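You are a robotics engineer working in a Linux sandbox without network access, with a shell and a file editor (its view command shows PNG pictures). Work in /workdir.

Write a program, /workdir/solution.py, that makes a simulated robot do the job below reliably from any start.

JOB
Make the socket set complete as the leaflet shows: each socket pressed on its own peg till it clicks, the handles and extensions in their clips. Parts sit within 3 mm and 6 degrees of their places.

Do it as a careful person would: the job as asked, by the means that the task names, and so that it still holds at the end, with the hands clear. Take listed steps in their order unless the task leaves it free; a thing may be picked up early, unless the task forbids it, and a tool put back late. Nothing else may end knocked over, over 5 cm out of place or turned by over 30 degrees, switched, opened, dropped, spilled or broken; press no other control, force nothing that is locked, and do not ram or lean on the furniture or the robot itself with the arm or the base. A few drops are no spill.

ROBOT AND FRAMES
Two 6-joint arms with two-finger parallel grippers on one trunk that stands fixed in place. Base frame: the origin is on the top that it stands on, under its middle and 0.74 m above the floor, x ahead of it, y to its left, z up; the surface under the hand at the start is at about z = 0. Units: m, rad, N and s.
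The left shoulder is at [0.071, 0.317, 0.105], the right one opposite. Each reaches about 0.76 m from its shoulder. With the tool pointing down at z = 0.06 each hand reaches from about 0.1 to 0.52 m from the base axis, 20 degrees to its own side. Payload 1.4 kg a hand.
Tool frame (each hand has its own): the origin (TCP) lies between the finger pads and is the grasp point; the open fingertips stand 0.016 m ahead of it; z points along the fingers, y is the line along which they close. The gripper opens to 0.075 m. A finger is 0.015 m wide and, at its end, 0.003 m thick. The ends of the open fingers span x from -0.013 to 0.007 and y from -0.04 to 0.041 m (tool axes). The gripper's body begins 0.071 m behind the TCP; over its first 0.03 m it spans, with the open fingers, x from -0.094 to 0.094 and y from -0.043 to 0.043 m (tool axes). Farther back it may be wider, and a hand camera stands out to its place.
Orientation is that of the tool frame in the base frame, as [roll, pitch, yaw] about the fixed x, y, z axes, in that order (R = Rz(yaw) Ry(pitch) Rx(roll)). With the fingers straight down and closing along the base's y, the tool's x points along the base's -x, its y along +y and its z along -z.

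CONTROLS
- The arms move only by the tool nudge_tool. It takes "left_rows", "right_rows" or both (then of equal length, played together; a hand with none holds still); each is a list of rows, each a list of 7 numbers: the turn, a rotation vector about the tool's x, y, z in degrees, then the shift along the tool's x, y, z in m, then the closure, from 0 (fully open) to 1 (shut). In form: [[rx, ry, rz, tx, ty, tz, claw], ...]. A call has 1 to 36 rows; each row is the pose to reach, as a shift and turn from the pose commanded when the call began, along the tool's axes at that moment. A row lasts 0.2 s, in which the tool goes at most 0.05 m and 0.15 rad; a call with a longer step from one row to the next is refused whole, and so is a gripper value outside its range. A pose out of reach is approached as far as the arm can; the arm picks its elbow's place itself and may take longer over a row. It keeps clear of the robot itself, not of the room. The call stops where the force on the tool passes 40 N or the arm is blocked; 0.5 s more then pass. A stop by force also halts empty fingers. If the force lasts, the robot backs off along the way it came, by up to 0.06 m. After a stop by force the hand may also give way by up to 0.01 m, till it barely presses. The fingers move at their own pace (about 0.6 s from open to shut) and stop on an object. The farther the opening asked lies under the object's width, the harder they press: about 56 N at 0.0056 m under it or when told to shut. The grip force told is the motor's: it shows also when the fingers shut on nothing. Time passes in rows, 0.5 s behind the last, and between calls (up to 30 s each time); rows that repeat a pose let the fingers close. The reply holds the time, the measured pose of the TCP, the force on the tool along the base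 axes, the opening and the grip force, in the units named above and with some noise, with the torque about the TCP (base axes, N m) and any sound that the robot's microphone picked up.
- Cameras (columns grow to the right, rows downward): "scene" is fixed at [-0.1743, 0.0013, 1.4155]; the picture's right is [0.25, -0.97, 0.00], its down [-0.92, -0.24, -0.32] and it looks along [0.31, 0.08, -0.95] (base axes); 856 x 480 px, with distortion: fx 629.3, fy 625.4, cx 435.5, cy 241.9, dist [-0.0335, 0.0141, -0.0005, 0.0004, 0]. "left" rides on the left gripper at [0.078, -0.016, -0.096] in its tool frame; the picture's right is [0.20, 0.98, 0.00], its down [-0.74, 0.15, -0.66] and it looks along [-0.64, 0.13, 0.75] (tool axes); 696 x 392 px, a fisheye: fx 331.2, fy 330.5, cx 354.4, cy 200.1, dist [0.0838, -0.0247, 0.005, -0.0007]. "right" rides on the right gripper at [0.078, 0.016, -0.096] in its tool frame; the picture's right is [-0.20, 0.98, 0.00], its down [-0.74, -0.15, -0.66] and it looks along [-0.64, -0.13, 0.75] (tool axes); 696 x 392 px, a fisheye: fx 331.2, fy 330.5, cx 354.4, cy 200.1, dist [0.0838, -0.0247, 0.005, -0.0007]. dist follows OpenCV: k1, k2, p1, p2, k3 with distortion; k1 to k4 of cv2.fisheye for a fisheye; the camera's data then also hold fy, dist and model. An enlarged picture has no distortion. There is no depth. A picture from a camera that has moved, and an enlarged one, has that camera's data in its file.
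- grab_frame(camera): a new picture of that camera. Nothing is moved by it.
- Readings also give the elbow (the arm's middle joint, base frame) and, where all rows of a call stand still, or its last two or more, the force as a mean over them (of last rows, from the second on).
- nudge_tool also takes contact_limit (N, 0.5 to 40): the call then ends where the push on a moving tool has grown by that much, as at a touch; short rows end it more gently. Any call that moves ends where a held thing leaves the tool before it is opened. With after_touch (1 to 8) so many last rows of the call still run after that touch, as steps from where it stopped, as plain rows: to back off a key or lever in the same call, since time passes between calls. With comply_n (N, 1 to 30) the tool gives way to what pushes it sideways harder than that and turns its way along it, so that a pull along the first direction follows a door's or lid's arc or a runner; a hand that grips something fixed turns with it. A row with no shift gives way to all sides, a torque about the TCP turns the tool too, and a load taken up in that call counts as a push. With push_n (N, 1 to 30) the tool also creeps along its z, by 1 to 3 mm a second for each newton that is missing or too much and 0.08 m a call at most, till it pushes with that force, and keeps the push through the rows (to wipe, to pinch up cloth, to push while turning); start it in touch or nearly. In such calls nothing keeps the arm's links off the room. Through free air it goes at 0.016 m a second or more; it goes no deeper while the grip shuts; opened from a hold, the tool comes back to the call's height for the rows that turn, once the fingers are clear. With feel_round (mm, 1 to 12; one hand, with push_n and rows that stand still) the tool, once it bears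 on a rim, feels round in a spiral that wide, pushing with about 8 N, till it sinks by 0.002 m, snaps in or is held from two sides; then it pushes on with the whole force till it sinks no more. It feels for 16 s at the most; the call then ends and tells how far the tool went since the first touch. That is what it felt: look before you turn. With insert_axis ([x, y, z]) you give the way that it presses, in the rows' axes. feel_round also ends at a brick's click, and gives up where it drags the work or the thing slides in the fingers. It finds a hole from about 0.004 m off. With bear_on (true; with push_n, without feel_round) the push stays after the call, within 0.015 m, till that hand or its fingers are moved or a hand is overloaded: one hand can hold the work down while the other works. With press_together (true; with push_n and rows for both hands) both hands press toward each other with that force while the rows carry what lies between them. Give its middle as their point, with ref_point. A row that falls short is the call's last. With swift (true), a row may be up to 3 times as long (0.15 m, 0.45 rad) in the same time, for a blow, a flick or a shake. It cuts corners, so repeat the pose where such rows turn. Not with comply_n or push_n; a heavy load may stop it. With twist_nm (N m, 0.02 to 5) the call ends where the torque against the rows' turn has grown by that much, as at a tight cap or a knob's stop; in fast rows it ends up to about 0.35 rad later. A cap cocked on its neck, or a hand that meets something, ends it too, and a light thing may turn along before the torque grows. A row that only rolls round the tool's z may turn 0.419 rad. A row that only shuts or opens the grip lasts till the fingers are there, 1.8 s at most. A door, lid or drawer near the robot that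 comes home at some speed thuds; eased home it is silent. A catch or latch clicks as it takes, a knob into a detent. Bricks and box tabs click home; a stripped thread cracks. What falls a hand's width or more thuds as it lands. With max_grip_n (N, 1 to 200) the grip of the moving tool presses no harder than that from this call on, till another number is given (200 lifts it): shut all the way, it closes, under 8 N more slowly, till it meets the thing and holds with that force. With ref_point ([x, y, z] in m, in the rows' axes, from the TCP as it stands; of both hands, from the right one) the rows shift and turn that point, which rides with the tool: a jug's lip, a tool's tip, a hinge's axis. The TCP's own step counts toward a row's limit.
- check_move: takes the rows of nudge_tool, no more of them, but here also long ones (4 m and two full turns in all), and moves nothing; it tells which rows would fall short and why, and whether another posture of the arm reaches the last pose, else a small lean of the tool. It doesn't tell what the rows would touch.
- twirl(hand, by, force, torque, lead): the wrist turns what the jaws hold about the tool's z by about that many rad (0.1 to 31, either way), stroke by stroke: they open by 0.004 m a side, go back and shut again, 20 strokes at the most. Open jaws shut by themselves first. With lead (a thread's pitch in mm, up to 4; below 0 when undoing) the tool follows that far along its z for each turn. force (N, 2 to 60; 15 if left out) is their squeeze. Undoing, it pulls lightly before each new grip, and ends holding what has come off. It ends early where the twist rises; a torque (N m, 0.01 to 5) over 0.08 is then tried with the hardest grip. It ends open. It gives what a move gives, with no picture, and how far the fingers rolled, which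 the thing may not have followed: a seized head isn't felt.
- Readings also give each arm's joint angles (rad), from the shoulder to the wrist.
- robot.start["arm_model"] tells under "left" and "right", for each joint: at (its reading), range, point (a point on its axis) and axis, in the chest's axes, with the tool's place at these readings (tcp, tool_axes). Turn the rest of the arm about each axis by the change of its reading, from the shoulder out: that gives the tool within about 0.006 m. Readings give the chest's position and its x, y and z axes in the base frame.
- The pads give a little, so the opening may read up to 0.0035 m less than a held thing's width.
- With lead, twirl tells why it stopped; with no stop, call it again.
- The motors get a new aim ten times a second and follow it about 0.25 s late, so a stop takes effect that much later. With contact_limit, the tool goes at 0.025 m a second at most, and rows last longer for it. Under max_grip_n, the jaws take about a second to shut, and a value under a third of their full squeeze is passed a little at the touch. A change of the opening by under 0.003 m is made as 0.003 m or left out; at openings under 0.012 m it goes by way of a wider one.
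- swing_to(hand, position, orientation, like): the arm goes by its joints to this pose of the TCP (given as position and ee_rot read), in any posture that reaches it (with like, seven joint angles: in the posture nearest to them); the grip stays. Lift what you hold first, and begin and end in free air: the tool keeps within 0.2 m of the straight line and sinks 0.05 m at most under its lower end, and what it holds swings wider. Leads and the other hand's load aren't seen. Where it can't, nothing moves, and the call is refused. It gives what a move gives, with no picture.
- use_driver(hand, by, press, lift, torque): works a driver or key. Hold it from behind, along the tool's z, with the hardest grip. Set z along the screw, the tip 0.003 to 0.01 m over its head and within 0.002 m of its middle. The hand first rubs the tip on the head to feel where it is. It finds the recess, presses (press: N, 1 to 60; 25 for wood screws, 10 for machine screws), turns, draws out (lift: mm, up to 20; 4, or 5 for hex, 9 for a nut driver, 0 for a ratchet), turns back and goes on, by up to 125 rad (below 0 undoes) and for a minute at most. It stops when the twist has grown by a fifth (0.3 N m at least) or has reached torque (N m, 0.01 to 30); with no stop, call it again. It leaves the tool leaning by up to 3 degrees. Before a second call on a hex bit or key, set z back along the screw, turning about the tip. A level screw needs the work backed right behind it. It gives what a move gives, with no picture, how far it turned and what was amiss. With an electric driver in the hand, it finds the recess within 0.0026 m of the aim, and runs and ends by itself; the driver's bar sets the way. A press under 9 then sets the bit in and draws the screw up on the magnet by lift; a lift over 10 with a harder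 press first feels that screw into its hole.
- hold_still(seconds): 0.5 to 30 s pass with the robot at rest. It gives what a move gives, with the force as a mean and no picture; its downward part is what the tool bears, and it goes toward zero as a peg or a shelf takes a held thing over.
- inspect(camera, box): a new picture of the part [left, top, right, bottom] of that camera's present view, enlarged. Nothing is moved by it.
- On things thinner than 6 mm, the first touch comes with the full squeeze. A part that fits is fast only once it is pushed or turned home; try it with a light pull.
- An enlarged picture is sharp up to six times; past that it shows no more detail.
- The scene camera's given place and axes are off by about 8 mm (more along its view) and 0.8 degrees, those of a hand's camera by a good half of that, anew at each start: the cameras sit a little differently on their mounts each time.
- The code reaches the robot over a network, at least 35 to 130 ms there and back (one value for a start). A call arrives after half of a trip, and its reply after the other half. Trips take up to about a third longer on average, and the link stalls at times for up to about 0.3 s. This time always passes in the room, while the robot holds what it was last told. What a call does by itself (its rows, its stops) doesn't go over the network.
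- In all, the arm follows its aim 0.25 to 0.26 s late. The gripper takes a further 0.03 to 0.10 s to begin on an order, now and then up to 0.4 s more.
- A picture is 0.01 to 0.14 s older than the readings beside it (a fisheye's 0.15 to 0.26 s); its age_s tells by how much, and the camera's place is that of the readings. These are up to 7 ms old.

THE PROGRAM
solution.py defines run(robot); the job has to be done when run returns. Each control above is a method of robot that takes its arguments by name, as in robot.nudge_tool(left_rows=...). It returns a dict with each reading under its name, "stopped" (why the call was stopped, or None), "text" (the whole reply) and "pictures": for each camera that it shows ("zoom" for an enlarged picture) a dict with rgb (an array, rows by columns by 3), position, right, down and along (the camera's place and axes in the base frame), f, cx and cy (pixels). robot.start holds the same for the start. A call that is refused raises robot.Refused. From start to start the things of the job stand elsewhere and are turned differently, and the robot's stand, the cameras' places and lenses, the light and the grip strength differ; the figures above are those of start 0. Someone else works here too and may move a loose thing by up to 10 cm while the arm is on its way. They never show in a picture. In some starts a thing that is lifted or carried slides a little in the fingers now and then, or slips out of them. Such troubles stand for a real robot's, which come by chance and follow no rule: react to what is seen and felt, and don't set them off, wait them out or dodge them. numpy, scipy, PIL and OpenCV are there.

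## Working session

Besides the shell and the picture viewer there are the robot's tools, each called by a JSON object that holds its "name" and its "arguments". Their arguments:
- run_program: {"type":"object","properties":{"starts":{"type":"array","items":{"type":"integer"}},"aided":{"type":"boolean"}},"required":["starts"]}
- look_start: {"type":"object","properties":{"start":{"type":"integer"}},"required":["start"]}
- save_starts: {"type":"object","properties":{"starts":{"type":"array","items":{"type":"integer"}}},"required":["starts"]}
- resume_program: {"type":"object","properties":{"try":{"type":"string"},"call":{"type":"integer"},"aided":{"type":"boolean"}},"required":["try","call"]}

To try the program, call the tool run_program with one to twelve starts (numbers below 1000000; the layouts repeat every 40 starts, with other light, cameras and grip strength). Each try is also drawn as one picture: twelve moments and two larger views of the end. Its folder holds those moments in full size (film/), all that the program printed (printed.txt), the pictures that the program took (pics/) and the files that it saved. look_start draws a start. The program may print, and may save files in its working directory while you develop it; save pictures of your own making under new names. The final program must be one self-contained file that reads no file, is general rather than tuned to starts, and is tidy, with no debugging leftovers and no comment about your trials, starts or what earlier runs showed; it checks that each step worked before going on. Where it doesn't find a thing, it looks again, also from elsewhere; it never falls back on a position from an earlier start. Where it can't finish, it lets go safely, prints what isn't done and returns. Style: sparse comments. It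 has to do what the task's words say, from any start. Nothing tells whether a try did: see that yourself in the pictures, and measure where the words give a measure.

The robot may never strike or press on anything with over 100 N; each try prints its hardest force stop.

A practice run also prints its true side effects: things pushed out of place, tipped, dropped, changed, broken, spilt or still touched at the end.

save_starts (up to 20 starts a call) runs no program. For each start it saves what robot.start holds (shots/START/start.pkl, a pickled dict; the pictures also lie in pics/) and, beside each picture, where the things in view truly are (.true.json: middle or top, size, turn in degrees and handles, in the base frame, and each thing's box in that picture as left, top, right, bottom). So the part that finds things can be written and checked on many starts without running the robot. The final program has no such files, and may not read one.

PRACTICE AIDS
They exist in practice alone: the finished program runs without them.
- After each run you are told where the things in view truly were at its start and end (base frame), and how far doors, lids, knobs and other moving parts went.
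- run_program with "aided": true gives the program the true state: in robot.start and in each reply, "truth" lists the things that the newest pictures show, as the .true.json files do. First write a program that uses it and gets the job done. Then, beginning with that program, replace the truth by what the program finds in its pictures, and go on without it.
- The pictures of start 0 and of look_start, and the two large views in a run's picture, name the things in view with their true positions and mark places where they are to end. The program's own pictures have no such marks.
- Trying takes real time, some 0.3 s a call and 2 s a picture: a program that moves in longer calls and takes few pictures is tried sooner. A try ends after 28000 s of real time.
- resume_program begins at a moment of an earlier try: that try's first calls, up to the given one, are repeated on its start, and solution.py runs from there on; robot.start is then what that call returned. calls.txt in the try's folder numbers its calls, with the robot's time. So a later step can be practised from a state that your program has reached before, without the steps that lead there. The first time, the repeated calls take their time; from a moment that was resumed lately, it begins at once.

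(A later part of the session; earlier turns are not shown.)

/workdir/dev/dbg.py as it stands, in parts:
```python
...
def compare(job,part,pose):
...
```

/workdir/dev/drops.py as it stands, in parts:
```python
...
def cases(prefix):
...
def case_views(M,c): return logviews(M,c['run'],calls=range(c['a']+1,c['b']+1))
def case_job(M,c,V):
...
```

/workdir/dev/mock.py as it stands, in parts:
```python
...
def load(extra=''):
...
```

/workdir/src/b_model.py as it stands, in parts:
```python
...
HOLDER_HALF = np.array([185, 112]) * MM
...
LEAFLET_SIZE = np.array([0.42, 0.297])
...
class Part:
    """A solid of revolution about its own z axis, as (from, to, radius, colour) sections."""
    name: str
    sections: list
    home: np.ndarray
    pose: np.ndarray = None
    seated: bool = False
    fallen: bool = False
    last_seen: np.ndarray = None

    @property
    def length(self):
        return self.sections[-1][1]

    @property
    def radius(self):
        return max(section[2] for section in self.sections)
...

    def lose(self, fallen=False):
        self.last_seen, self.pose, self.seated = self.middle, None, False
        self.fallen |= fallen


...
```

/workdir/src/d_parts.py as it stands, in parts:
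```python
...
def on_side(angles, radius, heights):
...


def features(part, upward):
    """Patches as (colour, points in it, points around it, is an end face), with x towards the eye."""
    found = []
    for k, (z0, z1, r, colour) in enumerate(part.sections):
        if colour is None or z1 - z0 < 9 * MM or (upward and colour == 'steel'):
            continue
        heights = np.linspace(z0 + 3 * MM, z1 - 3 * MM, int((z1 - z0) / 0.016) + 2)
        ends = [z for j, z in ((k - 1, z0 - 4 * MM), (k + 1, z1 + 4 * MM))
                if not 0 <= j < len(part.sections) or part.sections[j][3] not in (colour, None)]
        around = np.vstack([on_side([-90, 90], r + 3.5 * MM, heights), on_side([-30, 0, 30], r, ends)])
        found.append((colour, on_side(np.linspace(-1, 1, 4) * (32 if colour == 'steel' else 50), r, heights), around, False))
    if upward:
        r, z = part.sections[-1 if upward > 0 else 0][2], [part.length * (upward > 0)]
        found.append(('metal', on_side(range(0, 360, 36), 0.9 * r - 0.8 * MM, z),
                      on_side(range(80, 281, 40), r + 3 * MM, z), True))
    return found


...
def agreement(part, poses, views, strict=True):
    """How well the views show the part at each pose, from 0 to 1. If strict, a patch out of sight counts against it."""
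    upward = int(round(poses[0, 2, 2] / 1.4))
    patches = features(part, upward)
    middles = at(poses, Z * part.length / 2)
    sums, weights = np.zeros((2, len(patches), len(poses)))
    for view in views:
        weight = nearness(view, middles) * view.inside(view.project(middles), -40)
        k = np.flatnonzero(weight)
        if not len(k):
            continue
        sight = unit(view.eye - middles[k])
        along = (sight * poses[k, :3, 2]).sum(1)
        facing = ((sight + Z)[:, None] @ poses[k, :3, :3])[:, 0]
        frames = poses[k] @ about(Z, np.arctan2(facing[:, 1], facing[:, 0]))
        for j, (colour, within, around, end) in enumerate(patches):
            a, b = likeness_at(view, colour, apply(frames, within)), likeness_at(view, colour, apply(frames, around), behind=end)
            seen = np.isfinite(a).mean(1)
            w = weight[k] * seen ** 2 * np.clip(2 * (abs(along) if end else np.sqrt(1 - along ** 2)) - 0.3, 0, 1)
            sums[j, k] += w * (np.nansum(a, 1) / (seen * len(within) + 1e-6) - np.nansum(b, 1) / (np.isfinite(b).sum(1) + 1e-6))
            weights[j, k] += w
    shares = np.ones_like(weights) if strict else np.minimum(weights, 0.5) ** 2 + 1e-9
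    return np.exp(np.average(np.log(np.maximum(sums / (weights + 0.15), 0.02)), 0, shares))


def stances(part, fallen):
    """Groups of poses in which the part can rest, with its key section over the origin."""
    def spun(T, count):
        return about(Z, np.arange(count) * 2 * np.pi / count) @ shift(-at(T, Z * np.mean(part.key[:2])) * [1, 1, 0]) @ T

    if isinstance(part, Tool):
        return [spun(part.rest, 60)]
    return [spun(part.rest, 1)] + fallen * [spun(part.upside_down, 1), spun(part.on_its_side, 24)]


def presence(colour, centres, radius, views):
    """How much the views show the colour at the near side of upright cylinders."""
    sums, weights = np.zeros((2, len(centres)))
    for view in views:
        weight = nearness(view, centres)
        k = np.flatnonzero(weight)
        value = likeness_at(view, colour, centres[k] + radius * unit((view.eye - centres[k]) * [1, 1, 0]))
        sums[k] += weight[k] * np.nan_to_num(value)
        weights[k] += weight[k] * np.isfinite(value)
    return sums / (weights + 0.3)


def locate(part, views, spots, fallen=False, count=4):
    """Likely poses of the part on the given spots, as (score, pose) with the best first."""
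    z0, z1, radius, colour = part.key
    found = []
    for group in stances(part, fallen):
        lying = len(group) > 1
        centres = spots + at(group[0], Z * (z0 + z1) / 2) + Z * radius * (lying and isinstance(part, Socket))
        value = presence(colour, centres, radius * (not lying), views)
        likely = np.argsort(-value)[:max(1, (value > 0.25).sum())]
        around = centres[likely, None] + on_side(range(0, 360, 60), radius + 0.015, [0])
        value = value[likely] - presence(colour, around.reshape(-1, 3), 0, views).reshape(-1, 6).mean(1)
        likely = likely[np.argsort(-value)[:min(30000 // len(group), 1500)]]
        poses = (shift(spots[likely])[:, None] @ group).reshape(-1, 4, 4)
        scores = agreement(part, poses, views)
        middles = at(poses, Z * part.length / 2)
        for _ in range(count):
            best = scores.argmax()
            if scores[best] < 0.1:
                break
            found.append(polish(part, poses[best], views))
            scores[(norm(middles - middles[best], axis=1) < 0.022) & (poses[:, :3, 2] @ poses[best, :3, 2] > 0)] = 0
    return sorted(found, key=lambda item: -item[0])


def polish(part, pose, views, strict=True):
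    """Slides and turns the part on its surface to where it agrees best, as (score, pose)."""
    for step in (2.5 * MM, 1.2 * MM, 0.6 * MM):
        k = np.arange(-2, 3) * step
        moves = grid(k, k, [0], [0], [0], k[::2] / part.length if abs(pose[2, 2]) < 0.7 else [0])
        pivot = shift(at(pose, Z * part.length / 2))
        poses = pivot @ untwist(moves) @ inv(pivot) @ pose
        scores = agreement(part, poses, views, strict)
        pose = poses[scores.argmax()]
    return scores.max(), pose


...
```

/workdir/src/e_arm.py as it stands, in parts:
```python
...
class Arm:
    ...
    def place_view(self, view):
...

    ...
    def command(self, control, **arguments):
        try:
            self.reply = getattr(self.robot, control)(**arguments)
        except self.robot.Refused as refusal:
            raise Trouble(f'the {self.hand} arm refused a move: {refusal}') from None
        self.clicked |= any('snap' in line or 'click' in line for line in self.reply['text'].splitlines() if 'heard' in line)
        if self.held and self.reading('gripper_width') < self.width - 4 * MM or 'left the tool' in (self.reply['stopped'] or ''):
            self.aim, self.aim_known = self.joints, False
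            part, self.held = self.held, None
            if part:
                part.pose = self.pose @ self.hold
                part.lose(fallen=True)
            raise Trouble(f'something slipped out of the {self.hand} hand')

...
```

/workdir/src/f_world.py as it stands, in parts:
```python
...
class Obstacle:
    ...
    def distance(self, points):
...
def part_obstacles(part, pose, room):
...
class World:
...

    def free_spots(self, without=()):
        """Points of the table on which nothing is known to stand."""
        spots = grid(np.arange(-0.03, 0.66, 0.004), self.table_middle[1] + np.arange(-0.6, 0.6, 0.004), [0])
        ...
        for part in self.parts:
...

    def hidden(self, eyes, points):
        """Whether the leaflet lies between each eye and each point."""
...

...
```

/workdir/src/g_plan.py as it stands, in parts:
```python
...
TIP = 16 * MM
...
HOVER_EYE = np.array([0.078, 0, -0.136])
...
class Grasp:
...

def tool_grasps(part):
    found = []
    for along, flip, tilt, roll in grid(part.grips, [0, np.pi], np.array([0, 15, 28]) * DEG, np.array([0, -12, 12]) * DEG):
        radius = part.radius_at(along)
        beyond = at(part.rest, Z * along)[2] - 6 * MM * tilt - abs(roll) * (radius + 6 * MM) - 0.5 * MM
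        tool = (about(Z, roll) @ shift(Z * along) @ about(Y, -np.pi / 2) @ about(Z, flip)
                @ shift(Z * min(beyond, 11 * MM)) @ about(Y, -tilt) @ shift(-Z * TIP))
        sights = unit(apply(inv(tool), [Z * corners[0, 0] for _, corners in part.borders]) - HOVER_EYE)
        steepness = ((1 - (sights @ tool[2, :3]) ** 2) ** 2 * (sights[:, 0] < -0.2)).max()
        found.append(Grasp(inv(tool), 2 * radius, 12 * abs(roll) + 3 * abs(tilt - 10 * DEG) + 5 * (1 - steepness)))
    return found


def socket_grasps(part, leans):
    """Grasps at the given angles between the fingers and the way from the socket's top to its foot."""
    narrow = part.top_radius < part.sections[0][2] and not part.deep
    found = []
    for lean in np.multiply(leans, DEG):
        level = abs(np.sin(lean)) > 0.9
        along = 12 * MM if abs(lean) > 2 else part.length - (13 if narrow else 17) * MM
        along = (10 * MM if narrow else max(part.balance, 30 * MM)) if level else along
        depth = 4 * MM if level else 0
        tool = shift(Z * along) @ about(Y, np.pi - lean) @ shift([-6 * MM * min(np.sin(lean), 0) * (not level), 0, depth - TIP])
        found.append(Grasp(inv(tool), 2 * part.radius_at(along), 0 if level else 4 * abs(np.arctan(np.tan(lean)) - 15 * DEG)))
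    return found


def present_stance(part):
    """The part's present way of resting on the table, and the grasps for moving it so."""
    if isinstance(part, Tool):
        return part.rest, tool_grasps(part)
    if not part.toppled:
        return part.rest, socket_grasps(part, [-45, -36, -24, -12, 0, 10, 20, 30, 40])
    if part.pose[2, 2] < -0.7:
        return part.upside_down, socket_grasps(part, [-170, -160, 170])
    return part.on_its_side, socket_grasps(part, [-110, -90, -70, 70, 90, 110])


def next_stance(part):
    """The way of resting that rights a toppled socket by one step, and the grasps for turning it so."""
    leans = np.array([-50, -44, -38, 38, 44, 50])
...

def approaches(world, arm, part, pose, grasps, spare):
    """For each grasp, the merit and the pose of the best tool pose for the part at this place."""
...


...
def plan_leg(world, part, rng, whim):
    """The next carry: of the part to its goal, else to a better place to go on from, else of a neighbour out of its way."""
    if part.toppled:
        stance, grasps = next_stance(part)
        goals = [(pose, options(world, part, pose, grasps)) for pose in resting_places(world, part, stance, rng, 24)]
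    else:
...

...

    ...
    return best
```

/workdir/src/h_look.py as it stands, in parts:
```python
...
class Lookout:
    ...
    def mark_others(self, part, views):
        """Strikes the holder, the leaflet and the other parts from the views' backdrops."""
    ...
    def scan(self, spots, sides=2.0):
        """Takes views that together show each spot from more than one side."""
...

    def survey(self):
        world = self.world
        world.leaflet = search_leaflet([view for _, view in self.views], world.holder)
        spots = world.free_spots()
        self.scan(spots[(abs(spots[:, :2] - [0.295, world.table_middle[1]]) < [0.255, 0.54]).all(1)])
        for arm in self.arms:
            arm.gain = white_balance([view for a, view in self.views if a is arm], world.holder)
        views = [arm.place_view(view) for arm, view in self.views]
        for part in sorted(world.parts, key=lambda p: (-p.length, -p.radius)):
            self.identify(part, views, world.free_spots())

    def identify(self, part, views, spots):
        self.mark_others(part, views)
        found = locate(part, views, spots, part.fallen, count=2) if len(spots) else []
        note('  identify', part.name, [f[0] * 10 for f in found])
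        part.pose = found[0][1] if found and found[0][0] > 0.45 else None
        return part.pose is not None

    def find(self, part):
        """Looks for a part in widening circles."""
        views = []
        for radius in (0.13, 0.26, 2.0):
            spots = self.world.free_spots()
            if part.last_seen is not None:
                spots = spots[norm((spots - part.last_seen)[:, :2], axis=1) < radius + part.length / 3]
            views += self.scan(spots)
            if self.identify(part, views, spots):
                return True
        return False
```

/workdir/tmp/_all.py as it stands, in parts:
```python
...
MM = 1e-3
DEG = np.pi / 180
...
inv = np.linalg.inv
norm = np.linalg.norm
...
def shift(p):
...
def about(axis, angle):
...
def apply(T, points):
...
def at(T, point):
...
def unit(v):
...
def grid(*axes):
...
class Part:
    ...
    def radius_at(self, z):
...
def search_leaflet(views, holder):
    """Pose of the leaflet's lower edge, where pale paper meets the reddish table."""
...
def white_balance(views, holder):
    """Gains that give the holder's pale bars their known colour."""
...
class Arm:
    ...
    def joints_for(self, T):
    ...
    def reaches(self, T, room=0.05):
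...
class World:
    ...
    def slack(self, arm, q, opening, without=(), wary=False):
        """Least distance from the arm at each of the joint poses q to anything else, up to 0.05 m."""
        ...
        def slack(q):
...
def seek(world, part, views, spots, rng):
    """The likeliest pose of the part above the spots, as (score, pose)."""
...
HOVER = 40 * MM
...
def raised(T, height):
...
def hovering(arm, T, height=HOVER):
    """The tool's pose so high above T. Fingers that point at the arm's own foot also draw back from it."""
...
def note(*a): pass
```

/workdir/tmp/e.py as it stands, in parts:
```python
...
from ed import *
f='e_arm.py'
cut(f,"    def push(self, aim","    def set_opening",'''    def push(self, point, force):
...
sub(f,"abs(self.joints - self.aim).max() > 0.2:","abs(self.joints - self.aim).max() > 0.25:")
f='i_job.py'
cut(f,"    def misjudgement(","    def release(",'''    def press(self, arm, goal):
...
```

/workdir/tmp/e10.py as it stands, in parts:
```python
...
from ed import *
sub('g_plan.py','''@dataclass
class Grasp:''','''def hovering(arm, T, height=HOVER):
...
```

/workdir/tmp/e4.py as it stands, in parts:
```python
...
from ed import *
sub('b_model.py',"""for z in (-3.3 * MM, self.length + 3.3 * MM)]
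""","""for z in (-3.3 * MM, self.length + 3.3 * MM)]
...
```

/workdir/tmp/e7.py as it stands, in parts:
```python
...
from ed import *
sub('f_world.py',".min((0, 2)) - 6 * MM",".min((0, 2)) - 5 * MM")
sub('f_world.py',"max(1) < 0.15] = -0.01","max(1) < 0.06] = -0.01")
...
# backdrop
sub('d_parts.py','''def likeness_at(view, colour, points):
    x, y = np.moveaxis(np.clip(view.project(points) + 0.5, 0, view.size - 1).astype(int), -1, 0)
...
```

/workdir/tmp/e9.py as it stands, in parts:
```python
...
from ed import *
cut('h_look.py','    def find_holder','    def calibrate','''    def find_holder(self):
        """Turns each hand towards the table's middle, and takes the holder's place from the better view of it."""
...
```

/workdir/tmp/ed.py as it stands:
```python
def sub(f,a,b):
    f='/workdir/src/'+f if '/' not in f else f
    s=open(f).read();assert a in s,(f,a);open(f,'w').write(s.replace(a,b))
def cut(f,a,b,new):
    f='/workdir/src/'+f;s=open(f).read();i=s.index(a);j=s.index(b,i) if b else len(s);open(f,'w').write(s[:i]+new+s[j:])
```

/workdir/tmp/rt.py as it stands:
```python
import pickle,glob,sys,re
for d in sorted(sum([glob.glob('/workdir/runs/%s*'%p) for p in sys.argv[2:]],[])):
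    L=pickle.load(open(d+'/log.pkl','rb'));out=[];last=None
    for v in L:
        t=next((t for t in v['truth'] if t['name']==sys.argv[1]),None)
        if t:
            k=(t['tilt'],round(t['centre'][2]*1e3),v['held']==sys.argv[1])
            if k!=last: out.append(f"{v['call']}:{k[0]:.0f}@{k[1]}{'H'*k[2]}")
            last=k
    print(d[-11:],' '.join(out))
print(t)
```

View /workdir/tmp/a.png

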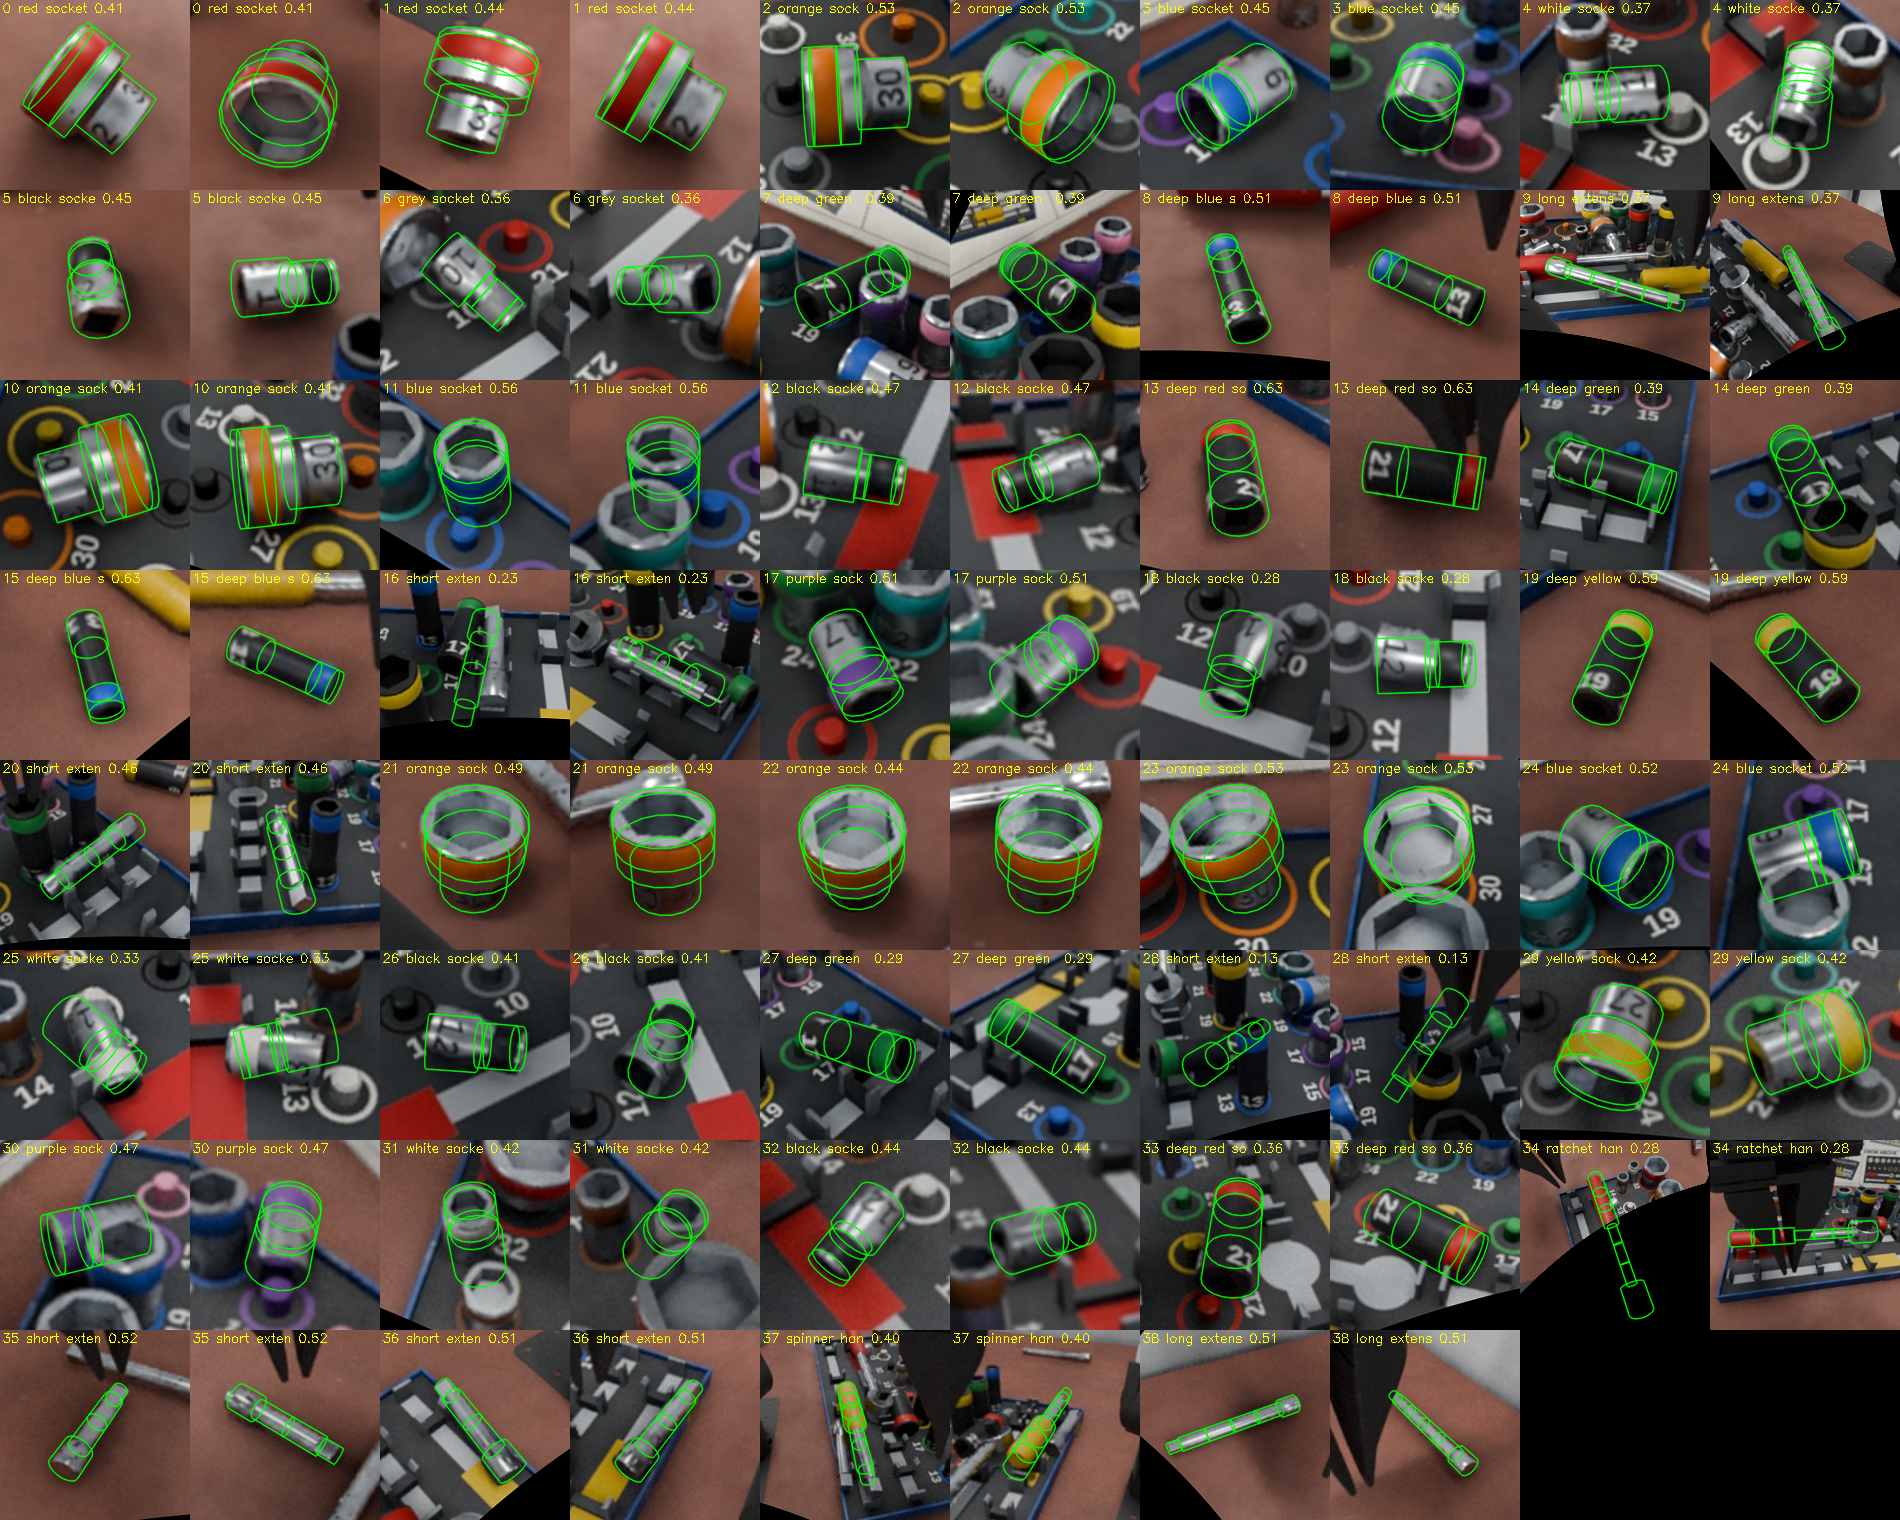

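```bash
cd /workdir; python - <<'E'
import sys;sys.path[:0]=['/workdir/tmp']
from ed import *
sub('b_model.py','''    fallen: bool = False
''','''    stray: bool = False  # not resting on the table in its ordinary way
''')
sub('b_model.py','''    def lose(self, fallen=False):
        self.last_seen, self.pose, self.seated = self.middle, None, False
        self.fallen |= fallen
''','''    def lose(self):
        self.last_seen, self.pose, self.seated = self.middle, None, False
''')
for f in ('e_arm.py','i_job.py'): sub(f,'lose(fallen=True)','lose()')
cut('d_parts.py','def stances(','def presence(','')
cut('d_parts.py','def locate(','def polish(','''def locate(part, views, spots):
    """The likeliest pose in which the part rests on the spots in its ordinary way, as (score, pose)."""
    z0, z1, radius, colour = part.key
    count = 60 if isinstance(part, Tool) else 1
    key = at(part.rest, Z * (z0 + z1) / 2)
    spun = about(Z, np.arange(count) * 2 * np.pi / count) @ shift(-key * [1, 1, 0]) @ part.rest
    centres = spots + Z * key[2]
    value = presence(colour, centres, radius * (count == 1), views)
    likely = np.argsort(-value)[:max(1, (value > 0.25).sum())]
    around = centres[likely, None] + on_side(range(0, 360, 60), radius + 0.015, [0])
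    value = value[likely] - presence(colour, around.reshape(-1, 3), 0, views).reshape(-1, 6).mean(1)
    likely = likely[np.argsort(-value)[:min(30000 // count, 1500)]]
    poses = (shift(spots[likely])[:, None] @ spun).reshape(-1, 4, 4)
    scores = agreement(part, poses, views)
    middles = at(poses, Z * part.length / 2)
    found = []
    for _ in range(2):
        best = scores.argmax()
        found.append(polish(part, poses[best], views))
        scores[(norm(middles - middles[best], axis=1) < 0.022) & (poses[:, :3, 2] @ poses[best, :3, 2] > 0)] = 0
    return max(found, key=lambda item: item[0])


''')
sub('d_parts.py','''def features(part, upward):''','''def features(part):''')
sub('d_parts.py','''    found = []
    for k, (z0, z1, r, colour) in enumerate(part.sections):
        if colour is None or z1 - z0 < 9 * MM or (upward and colour == 'steel'):''','''    found, upright = [], isinstance(part, Socket)
    for k, (z0, z1, r, colour) in enumerate(part.sections):
        if colour is None or z1 - z0 < 9 * MM or (upright and colour == 'steel'):''')
sub('d_parts.py','''    if upward:
        r, z = part.sections[-1 if upward > 0 else 0][2], [part.length * (upward > 0)]
''','''    if upright:
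        r, z = part.top_radius, [part.length]
''')
sub('d_parts.py','''    upward = int(round(poses[0, 2, 2] / 1.4))
    patches = features(part, upward)
''','''    patches = features(part)
''')
sub('d_parts.py',"if abs(pose[2, 2]) < 0.7 else [0])","if isinstance(part, Tool) else [0])")
cut('f_world.py','    def free_spots(','    def hidden(','''    def spots(self, centre=None, radius=2.0):
        """Points of the table in front of the leaflet, within a circle."""
        spots = grid(np.arange(-0.03, 0.66, 0.004), self.table_middle[1] + np.arange(-0.6, 0.6, 0.004), [0])
        spots = spots[(abs(apply(inv(self.leaflet), spots)[:, :2] - [0, 0.09]) > [LEAFLET_SIZE[0] / 2, 0.09]).any(1)]
        return spots if centre is None else spots[norm((spots - centre)[:, :2], axis=1) < radius]

    def free(self, spots):
        """Those of the spots on which nothing is known to stand."""
        free = (abs(apply(inv(self.holder), spots)[:, :2]) > HOLDER_HALF).any(1)
        for part in self.parts:
            if part.pose is not None and not part.seated:
                for thing in part_obstacles(part, part.pose, 6 * MM):
                    free &= thing.distance(spots + Z * thing.pose[2, 3]) > 0
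        return spots[free]

''')
cut('h_look.py','    def survey(',None,'''    def survey(self):
        world = self.world
        world.leaflet = search_leaflet([view for _, view in self.views], world.holder)
        spots = world.free(world.spots())
        self.scan(spots[(abs(spots[:, :2] - [0.295, world.table_middle[1]]) < [0.255, 0.54]).all(1)])
        for arm in self.arms:
            arm.gain = white_balance([view for a, view in self.views if a is arm], world.holder)
        views = [arm.place_view(view) for arm, view in self.views]
        for part in sorted(world.parts, key=lambda p: (-p.length, -p.radius)):
            self.identify(part, views, spots)

    def identify(self, part, views, spots):
        """Whether the part rests on one of the spots in its ordinary way."""
        self.mark_others(part, views)
        spots = self.world.free(spots)
        score, pose = locate(part, views, spots) if len(spots) else (0, None)
        note('  identify', part.name, score * 10)
        if score > 0.45:
            part.pose, part.stray = pose, False
        return score > 0.45

    def find(self, part):
        """Looks for a part in widening circles, and has a closer look at what seems to be it."""
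        world, views = self.world, []
        for radius in (0.12, 0.25, 2.0):
            spots = world.spots(part.last_seen, radius + part.length / 3)
            views += self.scan(spots)
            for needed in (0.12, 0.22):
                score, pose = seek(world, part, views, spots, self.rng)
                if score < needed:
                    break
                middle = at(pose, Z * part.length / 2)
                spots = world.spots(middle, 0.02 + part.length / 2)
                if needed < 0.2:
                    views += self.scan(spots, 3.0)
            else:
                resting = abs(pose[2, 2] - part.rest[2, 2]) < 0.15 and middle[2] < at(part.rest, Z * part.length / 2)[2] + 6 * MM
                if not (resting and self.identify(part, views, spots)):
                    part.pose, part.stray = pose @ about(Z, np.arctan2(pose[2, 1], pose[2, 0])), True
                compare(self, part, part.pose)
                return True
        return False

''')
E
./mk.sh; python tmp/rt.py "ratchet handle" 040 | cut -c1-330;python tmp/rt.py "ratchet handle" 041 | cut -c1-330; cat tmp/t_fall.py
```

```text
NAME 1287 note
NAME 1556 note
NAME 1652 note
NAME 1696 note
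NAME 1706 compare
NAME 1712 note
NAME 1736 note
NAME 1745 compare
NAME 1757 note
NAME 1825 note
NAME 1826 compare
NAME 1890 checkpoint
NAME 1898 checkpoint
NAME 860 note
NAME 1768 note
NAME 1805 note
NAME 1675 compare
NAME 1884 note
NAME 1533 note
NAME 1585 note
NAME 1882 note
NAME 1888 note
unused: ['.complete', '.withdraw']
040_start44 6:1@17 684:1@58H 695:1@36 827:2@54H 838:3@36
040_start61 6:1@17 721:2@57H 735:15@35
040_start76 6:1@17 519:1@60H 529:4@36 608:5@36 693:6@36
040_start86 6:1@17 754:1@56H 768:7@36 804:8@36 875:9@36
040_start92 6:1@17 598:1@55H 611:0@36 708:1@36
040_start95 6:1@17 736:4@54H 748:1@36 778:2@36
{'name': 'ratchet handle', 'centre': [0.233, -0.172, 0.036], 'size': [0.23, 0.036, 0.036], 'yaw': -85.0, 'tilt': 2, 'foot_top_z': [0.017, 0.055]}
041_start44 6:1@17 671:2@57H 682:6@36 742:7@36
041_start61 6:1@17 602:1@53H 616:31@42
041_start76 6:1@17 464:0@57H 475:7@41 523:10@40
041_start86 6:1@17
041_start92 6:1@17 512:1@55H 525:18@38 549:17@38 611:16@38
041_start95 6:1@17 496:1@53H 510:3@45 519:3@60H 531:14@45 540:15@59H 549:18@45
{'name': 'ratchet handle', 'centre': [0.234, -0.175, 0.045], 'size': [0.23, 0.036, 0.036], 'yaw': -87.0, 'tilt': 18, 'foot_top_z': [0.017, 0.073]}
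import sys,time;sys.path[:0]=['/workdir/dev']
from logs import *
M=load();from _all import *
job=offline(M,'031_start73',111);w=job.world;rng=np.random.default_rng(int(sys.argv[1]))
for trial in range(int(sys.argv[2])):
    p=w.parts[rng.integers(16)];old=p.pose;inv_=rng.random()<.25
    st=shift(Z*p.length)@about(X,np.pi) if inv_ else shift(Z*p.radius)@LYING
    while True:
        T=shift(old[:3,3]+np.r_[rng.normal(0,.03,2),0])@about(Z,rng.uniform(0,6.28))@st
        ax=apply(T,np.outer(np.linspace(0,p.length,5),Z))
        if min(o.distance(ax).min() for o in w.fixtures()+w.obstacles([p])[1:])>p.radius: break
    p.pose=T;s=f'{p.name} {"inv" if inv_ else "lying"} {np.round(T[:2,3],2)}';t=time.time()
    try:
        for _ in range(6):
            leg=plan_leg(w,p,job.rng,0);s+=f' {leg.arm.hand[0]}{leg.merit:.0f}/{np.degrees(np.arctan2(leg.grasp.hold[0,2],-leg.grasp.hold[2,2])):.0f}'
            if leg.rest is None: break
            if leg.part is not p: s+='(other)';leg.part.pose=leg.rest;continue
            p.pose=leg.rest if leg.rest[2,2]<.9 else shift(leg.rest[:3,3]*[1,1,0])
    except Trouble as e: s+=' XXX'
    p.pose=old;print(s,round(time.time()-t),'s',flush=True)
```

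```bash
cd /workdir; python - <<'E'
import sys;sys.path[:0]=['/workdir/tmp']
from ed import *
cut('g_plan.py','def tool_grasps(','def approaches(','''def tool_grasps(part):
    grips = np.r_[part.grips, part.balance + np.arange(-40, 41, 10) * MM] if part.stray else part.grips
    grips = [z for z in grips if any(z0 + 5 * MM < z < z1 - 5 * MM and colour for z0, z1, _, colour in part.sections)]
    found = []
    for along, flip, tilt, roll in grid(grips, [0, np.pi], np.array([0, 15, 28]) * DEG, np.array([0, -12, 12]) * DEG):
        radius = part.radius_at(along)
        beyond = at(part.rest, Z * along)[2] - 6 * MM * tilt - abs(roll) * (radius + 6 * MM) - 0.5 * MM
        tool = (about(Z, roll) @ shift(Z * along) @ about(Y, -np.pi / 2) @ about(Z, flip)
                @ shift(Z * min(beyond, 11 * MM)) @ about(Y, -tilt) @ shift(-Z * TIP))
        sights = unit(apply(inv(tool), [Z * corners[0, 0] for _, corners in part.borders]) - HOVER_EYE)
        steepness = ((1 - (sights @ tool[2, :3]) ** 2) ** 2 * (sights[:, 0] < -0.2)).max()
        cost = 100 * abs(along - part.balance) if part.stray else 5 * (1 - steepness)
        found.append(Grasp(inv(tool), 2 * radius, 12 * abs(roll) + 3 * abs(tilt - 10 * DEG) + cost))
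    return found


def socket_grasps(part, leans):
    """Grasps at the given angles between the fingers and the way from the socket's top to its foot."""
    narrow = part.top_radius < part.sections[0][2] and not part.deep
    found = []
    for lean in np.multiply(leans, DEG):
        if abs(np.sin(lean)) > 0.85:
            places = [10 * MM] if narrow else np.arange(max(part.balance, 30 * MM) - 10 * MM * part.deep, part.length - 7 * MM, 10 * MM)
            offsets = [(along, 0, depth, 300 * (8 * MM - depth)) for along, depth in grid(places, [4 * MM, 8 * MM])]
        else:
            along = 12 * MM if abs(lean) > 2 else part.length - (13 if narrow else 17) * MM
            offsets = [(along, -6 * MM * min(np.sin(lean), 0), 0, 4 * abs(np.arctan(np.tan(lean)) - 15 * DEG))]
        for along, aside, depth, cost in offsets:
            tool = shift(Z * along) @ about(Y, np.pi - lean) @ shift([aside, 0, depth - TIP])
            found.append(Grasp(inv(tool), 2 * part.radius_at(along), cost))
    return found


def present_stance(part):
    """The part's present way of resting on the table, and the grasps for moving it so."""
    if isinstance(part, Tool):
        return part.rest, tool_grasps(part)
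    if not part.toppled:
        return part.rest, socket_grasps(part, [-45, -36, -24, -12, 0, 10, 20, 30, 40])
    if part.pose[2, 2] < -0.7:
        return part.upside_down, socket_grasps(part, [-170, -160, 170])
    return part.on_its_side, socket_grasps(part, [-140, -115, -90, -65, -45, 45, 65, 90, 115, 140])


def next_stance(part):
    """The way of resting that rights a toppled socket by one step, and the grasps for turning it so."""
    leans = np.array([-50, -44, -38, -25, 25, 38, 44, 50])
    if part.pose[2, 2] < -0.7:
        return part.on_its_side, socket_grasps(part, np.sign(leans) * 180 - leans)
    edge = shift(X * part.sections[0][2])
    return edge @ about(Y, 8 * DEG) @ inv(edge), socket_grasps(part, leans)


''')
sub('g_plan.py','''    if part.toppled:
        stance, grasps = next_stance(part)
        goals''','''    if part.stray:
        stance, grasps = next_stance(part) if part.toppled else present_stance(part)
        goals''')
E
cat > tmp/t_stray.py <<'E'
from sys import path,argv;path[:0]=['/workdir/dev']
from drops import *
M=load('\ndef note(*a): pass');from _all import *
C=cases('041');found=pickle.load(open('/workdir/tmp/found_041.pkl','rb'));K=eval(argv[1]) if len(argv)>1 else range(len(C))
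for i in K:
    if i in(16,28): continue
    c=C[i];V=case_views(M,c)[:1];job=case_job(M,c,V);w=job.world;p=next(p for p in w.parts if p.name==c['name']);t=time.time()
    for q in w.parts:
        if q.pose is None: q.pose,q.seated=shift([0,0,-1.]),True
    pose=found[i][1];p.pose,p.stray,p.seated=pose@about(Z,np.arctan2(pose[2,1],pose[2,0])),True,False;s=f'{i} {p.name[:9]}'
    for _ in range(5):
        leg=plan_leg(w,p,job.rng,0)
        if leg.part is None: s+=' XXX';break
        s+=f' {leg.arm.hand[0]}{leg.merit:.0f}/{np.degrees(np.arctan2(leg.grasp.hold[0,2],-leg.grasp.hold[2,2])):.0f}'
        if leg.part is not p: s+='(other)';leg.part.pose=leg.rest;continue
        if leg.rest is None or leg.rest[2,2]>.9 or isinstance(p,Tool): break
        p.pose=leg.rest
    print(s,f'{time.time()-t:.0f}s',end='; ',flush=True)
E
(python tmp/t_stray.py "range(0,39,2)" > tmp/o1 & python tmp/t_stray.py "range(1,39,2)" > tmp/o2; wait); cat tmp/o1 tmp/o2
```

```text
0 red socke l9/38 5s; 2 orange so l8/50 4s; 4 white soc XXX 3s; 6 grey sock l7/90 l7/-50 7s; 8 deep blue l8/90 l8/50 8s; 10 orange so r9/44 5s; 12 black soc r8/90 r8/50 8s; 14 deep gree r4/-90 r9/-50 11s; 18 black soc l9/65 l9/50 7s; 20 short ext XXX 5s; 22 orange so r14/-10 12s; 24 blue sock l0/-65 l0/50 27s; 26 black soc l8/90 l8/44 10s; 30 purple so XXX 5s; 32 black soc r8/90 r8/50 7s; 34 ratchet h r9/75 2s; 36 short ext r9/90 3s; 38 long exte r10/-105 3s; 1 red socke l9/38 5s; 3 blue sock l8/90 l10/-50 9s; 5 black soc l7/-90 l7/-50 7s; 7 deep gree l5/-140 l9/-50 12s; 9 long exte l9/-105 3s; 11 blue sock r13/-0 5s; 13 deep red  r10/90 l10/-50 17s; 15 deep blue r8/44 4s; 17 purple so XXX 5s; 19 deep yell r9/-90 r9/-50 13s; 21 orange so r14/-10 14s; 23 orange so l13/-10 15s; 25 white soc XXX 5s; 27 deep gree r9/65 r9/44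 13s; 29 yellow so r10/90 r10/-50 10s; 31 white soc l9/-30 6s; 33 deep red  r9/90 r9/44 8s; 35 short ext r10/-105 3s; 37 spinner h r10/-90 3s; 
```

```bash
cd /workdir; cat > tmp/t_why.py <<'E'
from sys import path,argv;path[:0]=['/workdir/dev']
from drops import *
M=load('\ndef note(*a): pass');from _all import *
C=cases('041');found=pickle.load(open('/workdir/tmp/found_041.pkl','rb'))
for i in eval(argv[1]):
    c=C[i];V=case_views(M,c)[:1];job=case_job(M,c,V);w=job.world;p=next(p for p in w.parts if p.name==c['name']);t=time.time()
    for q in w.parts:
        if q.pose is None: q.pose,q.seated=shift([0,0,-1.]),True
    pose=found[i][1];p.pose,p.stray,p.seated=pose@about(Z,np.arctan2(pose[2,1],pose[2,0])),True,False
    print(i,p.name,np.round(at(inv(w.holder),p.middle)/MM),np.round((inv(w.holder)@p.pose)[:3,2],2))
    st,G=present_stance(p)
    for spare in (.013,.007):
        out=[]
        for g in G:
            for arm in w.arms:
                sp=np.arange(36 if isinstance(p,Socket) else 1)*10*DEG;T=p.pose@about(Z,sp)@inv(g.hold)
                T=T[(T[:,2,2]<-.5)&arm.reaches(raised(T,-4*MM))&arm.reaches(hovering(arm,T))]
                if not len(T): continue
                q=arm.joints_for(hovering(arm,T,[[0],[.012],[.025],[HOVER]]));sl=w.slack(arm,q.reshape(-1,6),g.width+spare,without=[p]).reshape(4,-1).min(0)
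                out.append((round(sl.max()/MM,1),arm.hand[0],round(np.degrees(np.arctan2(g.hold[0,2],-g.hold[2,2])))))
        print('  ',spare,[(float(a),b,c) for a,b,c in sorted(out)[::-1][:5]])
E
python tmp/t_why.py 4,25,20,17,30,24
```

```text
4 white socket [-132.    4.   26.] [-0.74 -0.65  0.16]
   0.013 [(-0.0, 'l', 90), (-0.5, 'l', 65), (-0.9, 'l', 90), (-1.4, 'l', 65), (-3.8, 'l', -65)]
   0.007 [(1.0, 'l', 65), (0.7, 'l', 90), (-0.8, 'l', 65), (-0.9, 'l', 90), (-3.2, 'l', -45)]
25 white socket [-125.   -9.   25.] [ 0.15 -0.99 -0.05]
   0.013 [(-1.9, 'l', 65), (-2.0, 'r', -65), (-2.0, 'l', -65), (-2.7, 'l', -45), (-2.8, 'l', 45)]
   0.007 [(-0.3, 'l', 65), (-1.0, 'r', -65), (-1.0, 'l', -65), (-2.0, 'r', -65), (-2.0, 'l', -65)]
20 short extension [140. -12.  27.] [-0.99 -0.11  0.02]
   0.013 [(0.6, 'r', -118), (0.0, 'r', -105), (-0.8, 'r', -118), (-0.9, 'l', 75), (-1.7, 'r', -90)]
   0.007 [(2.4, 'r', -118), (0.7, 'r', -118), (0.2, 'r', -105), (-0.2, 'r', -105), (-0.2, 'r', -118)]
17 purple socket [24. 42. 25.] [ 0.54 -0.84 -0.05]
   0.013 [(1.0, 'r', 65), (1.0, 'l', 65), (0.0, 'r', 65), (0.0, 'l', 65), (-0.1, 'l', -90)]
   0.007 [(0.8, 'r', 65), (0.8, 'l', 65), (0.0, 'r', 65), (0.0, 'l', 65), (-0.5, 'l', -90)]
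30 purple socket [106.  96.  29.] [-0.61  0.79  0.01]
   0.013 [(-3.9, 'r', -65), (-3.9, 'r', -115), (-4.0, 'r', 115), (-4.1, 'r', 115), (-4.5, 'r', -65)]
   0.007 [(-2.1, 'r', 115), (-2.3, 'r', 115), (-3.3, 'r', -115), (-3.4, 'r', -65), (-3.5, 'r', -65)]
24 blue socket [75. 80. 35.] [ 0.29 -0.94  0.18]
   0.013 [(2.8, 'l', -65), (2.8, 'l', -65), (-0.4, 'r', 65), (-0.9, 'r', 45), (-1.9, 'r', 65)]
   0.007 [(3.4, 'l', -65), (3.1, 'l', -65), (-0.6, 'r', 65), (-1.1, 'r', 45), (-2.1, 'l', -45)]
```

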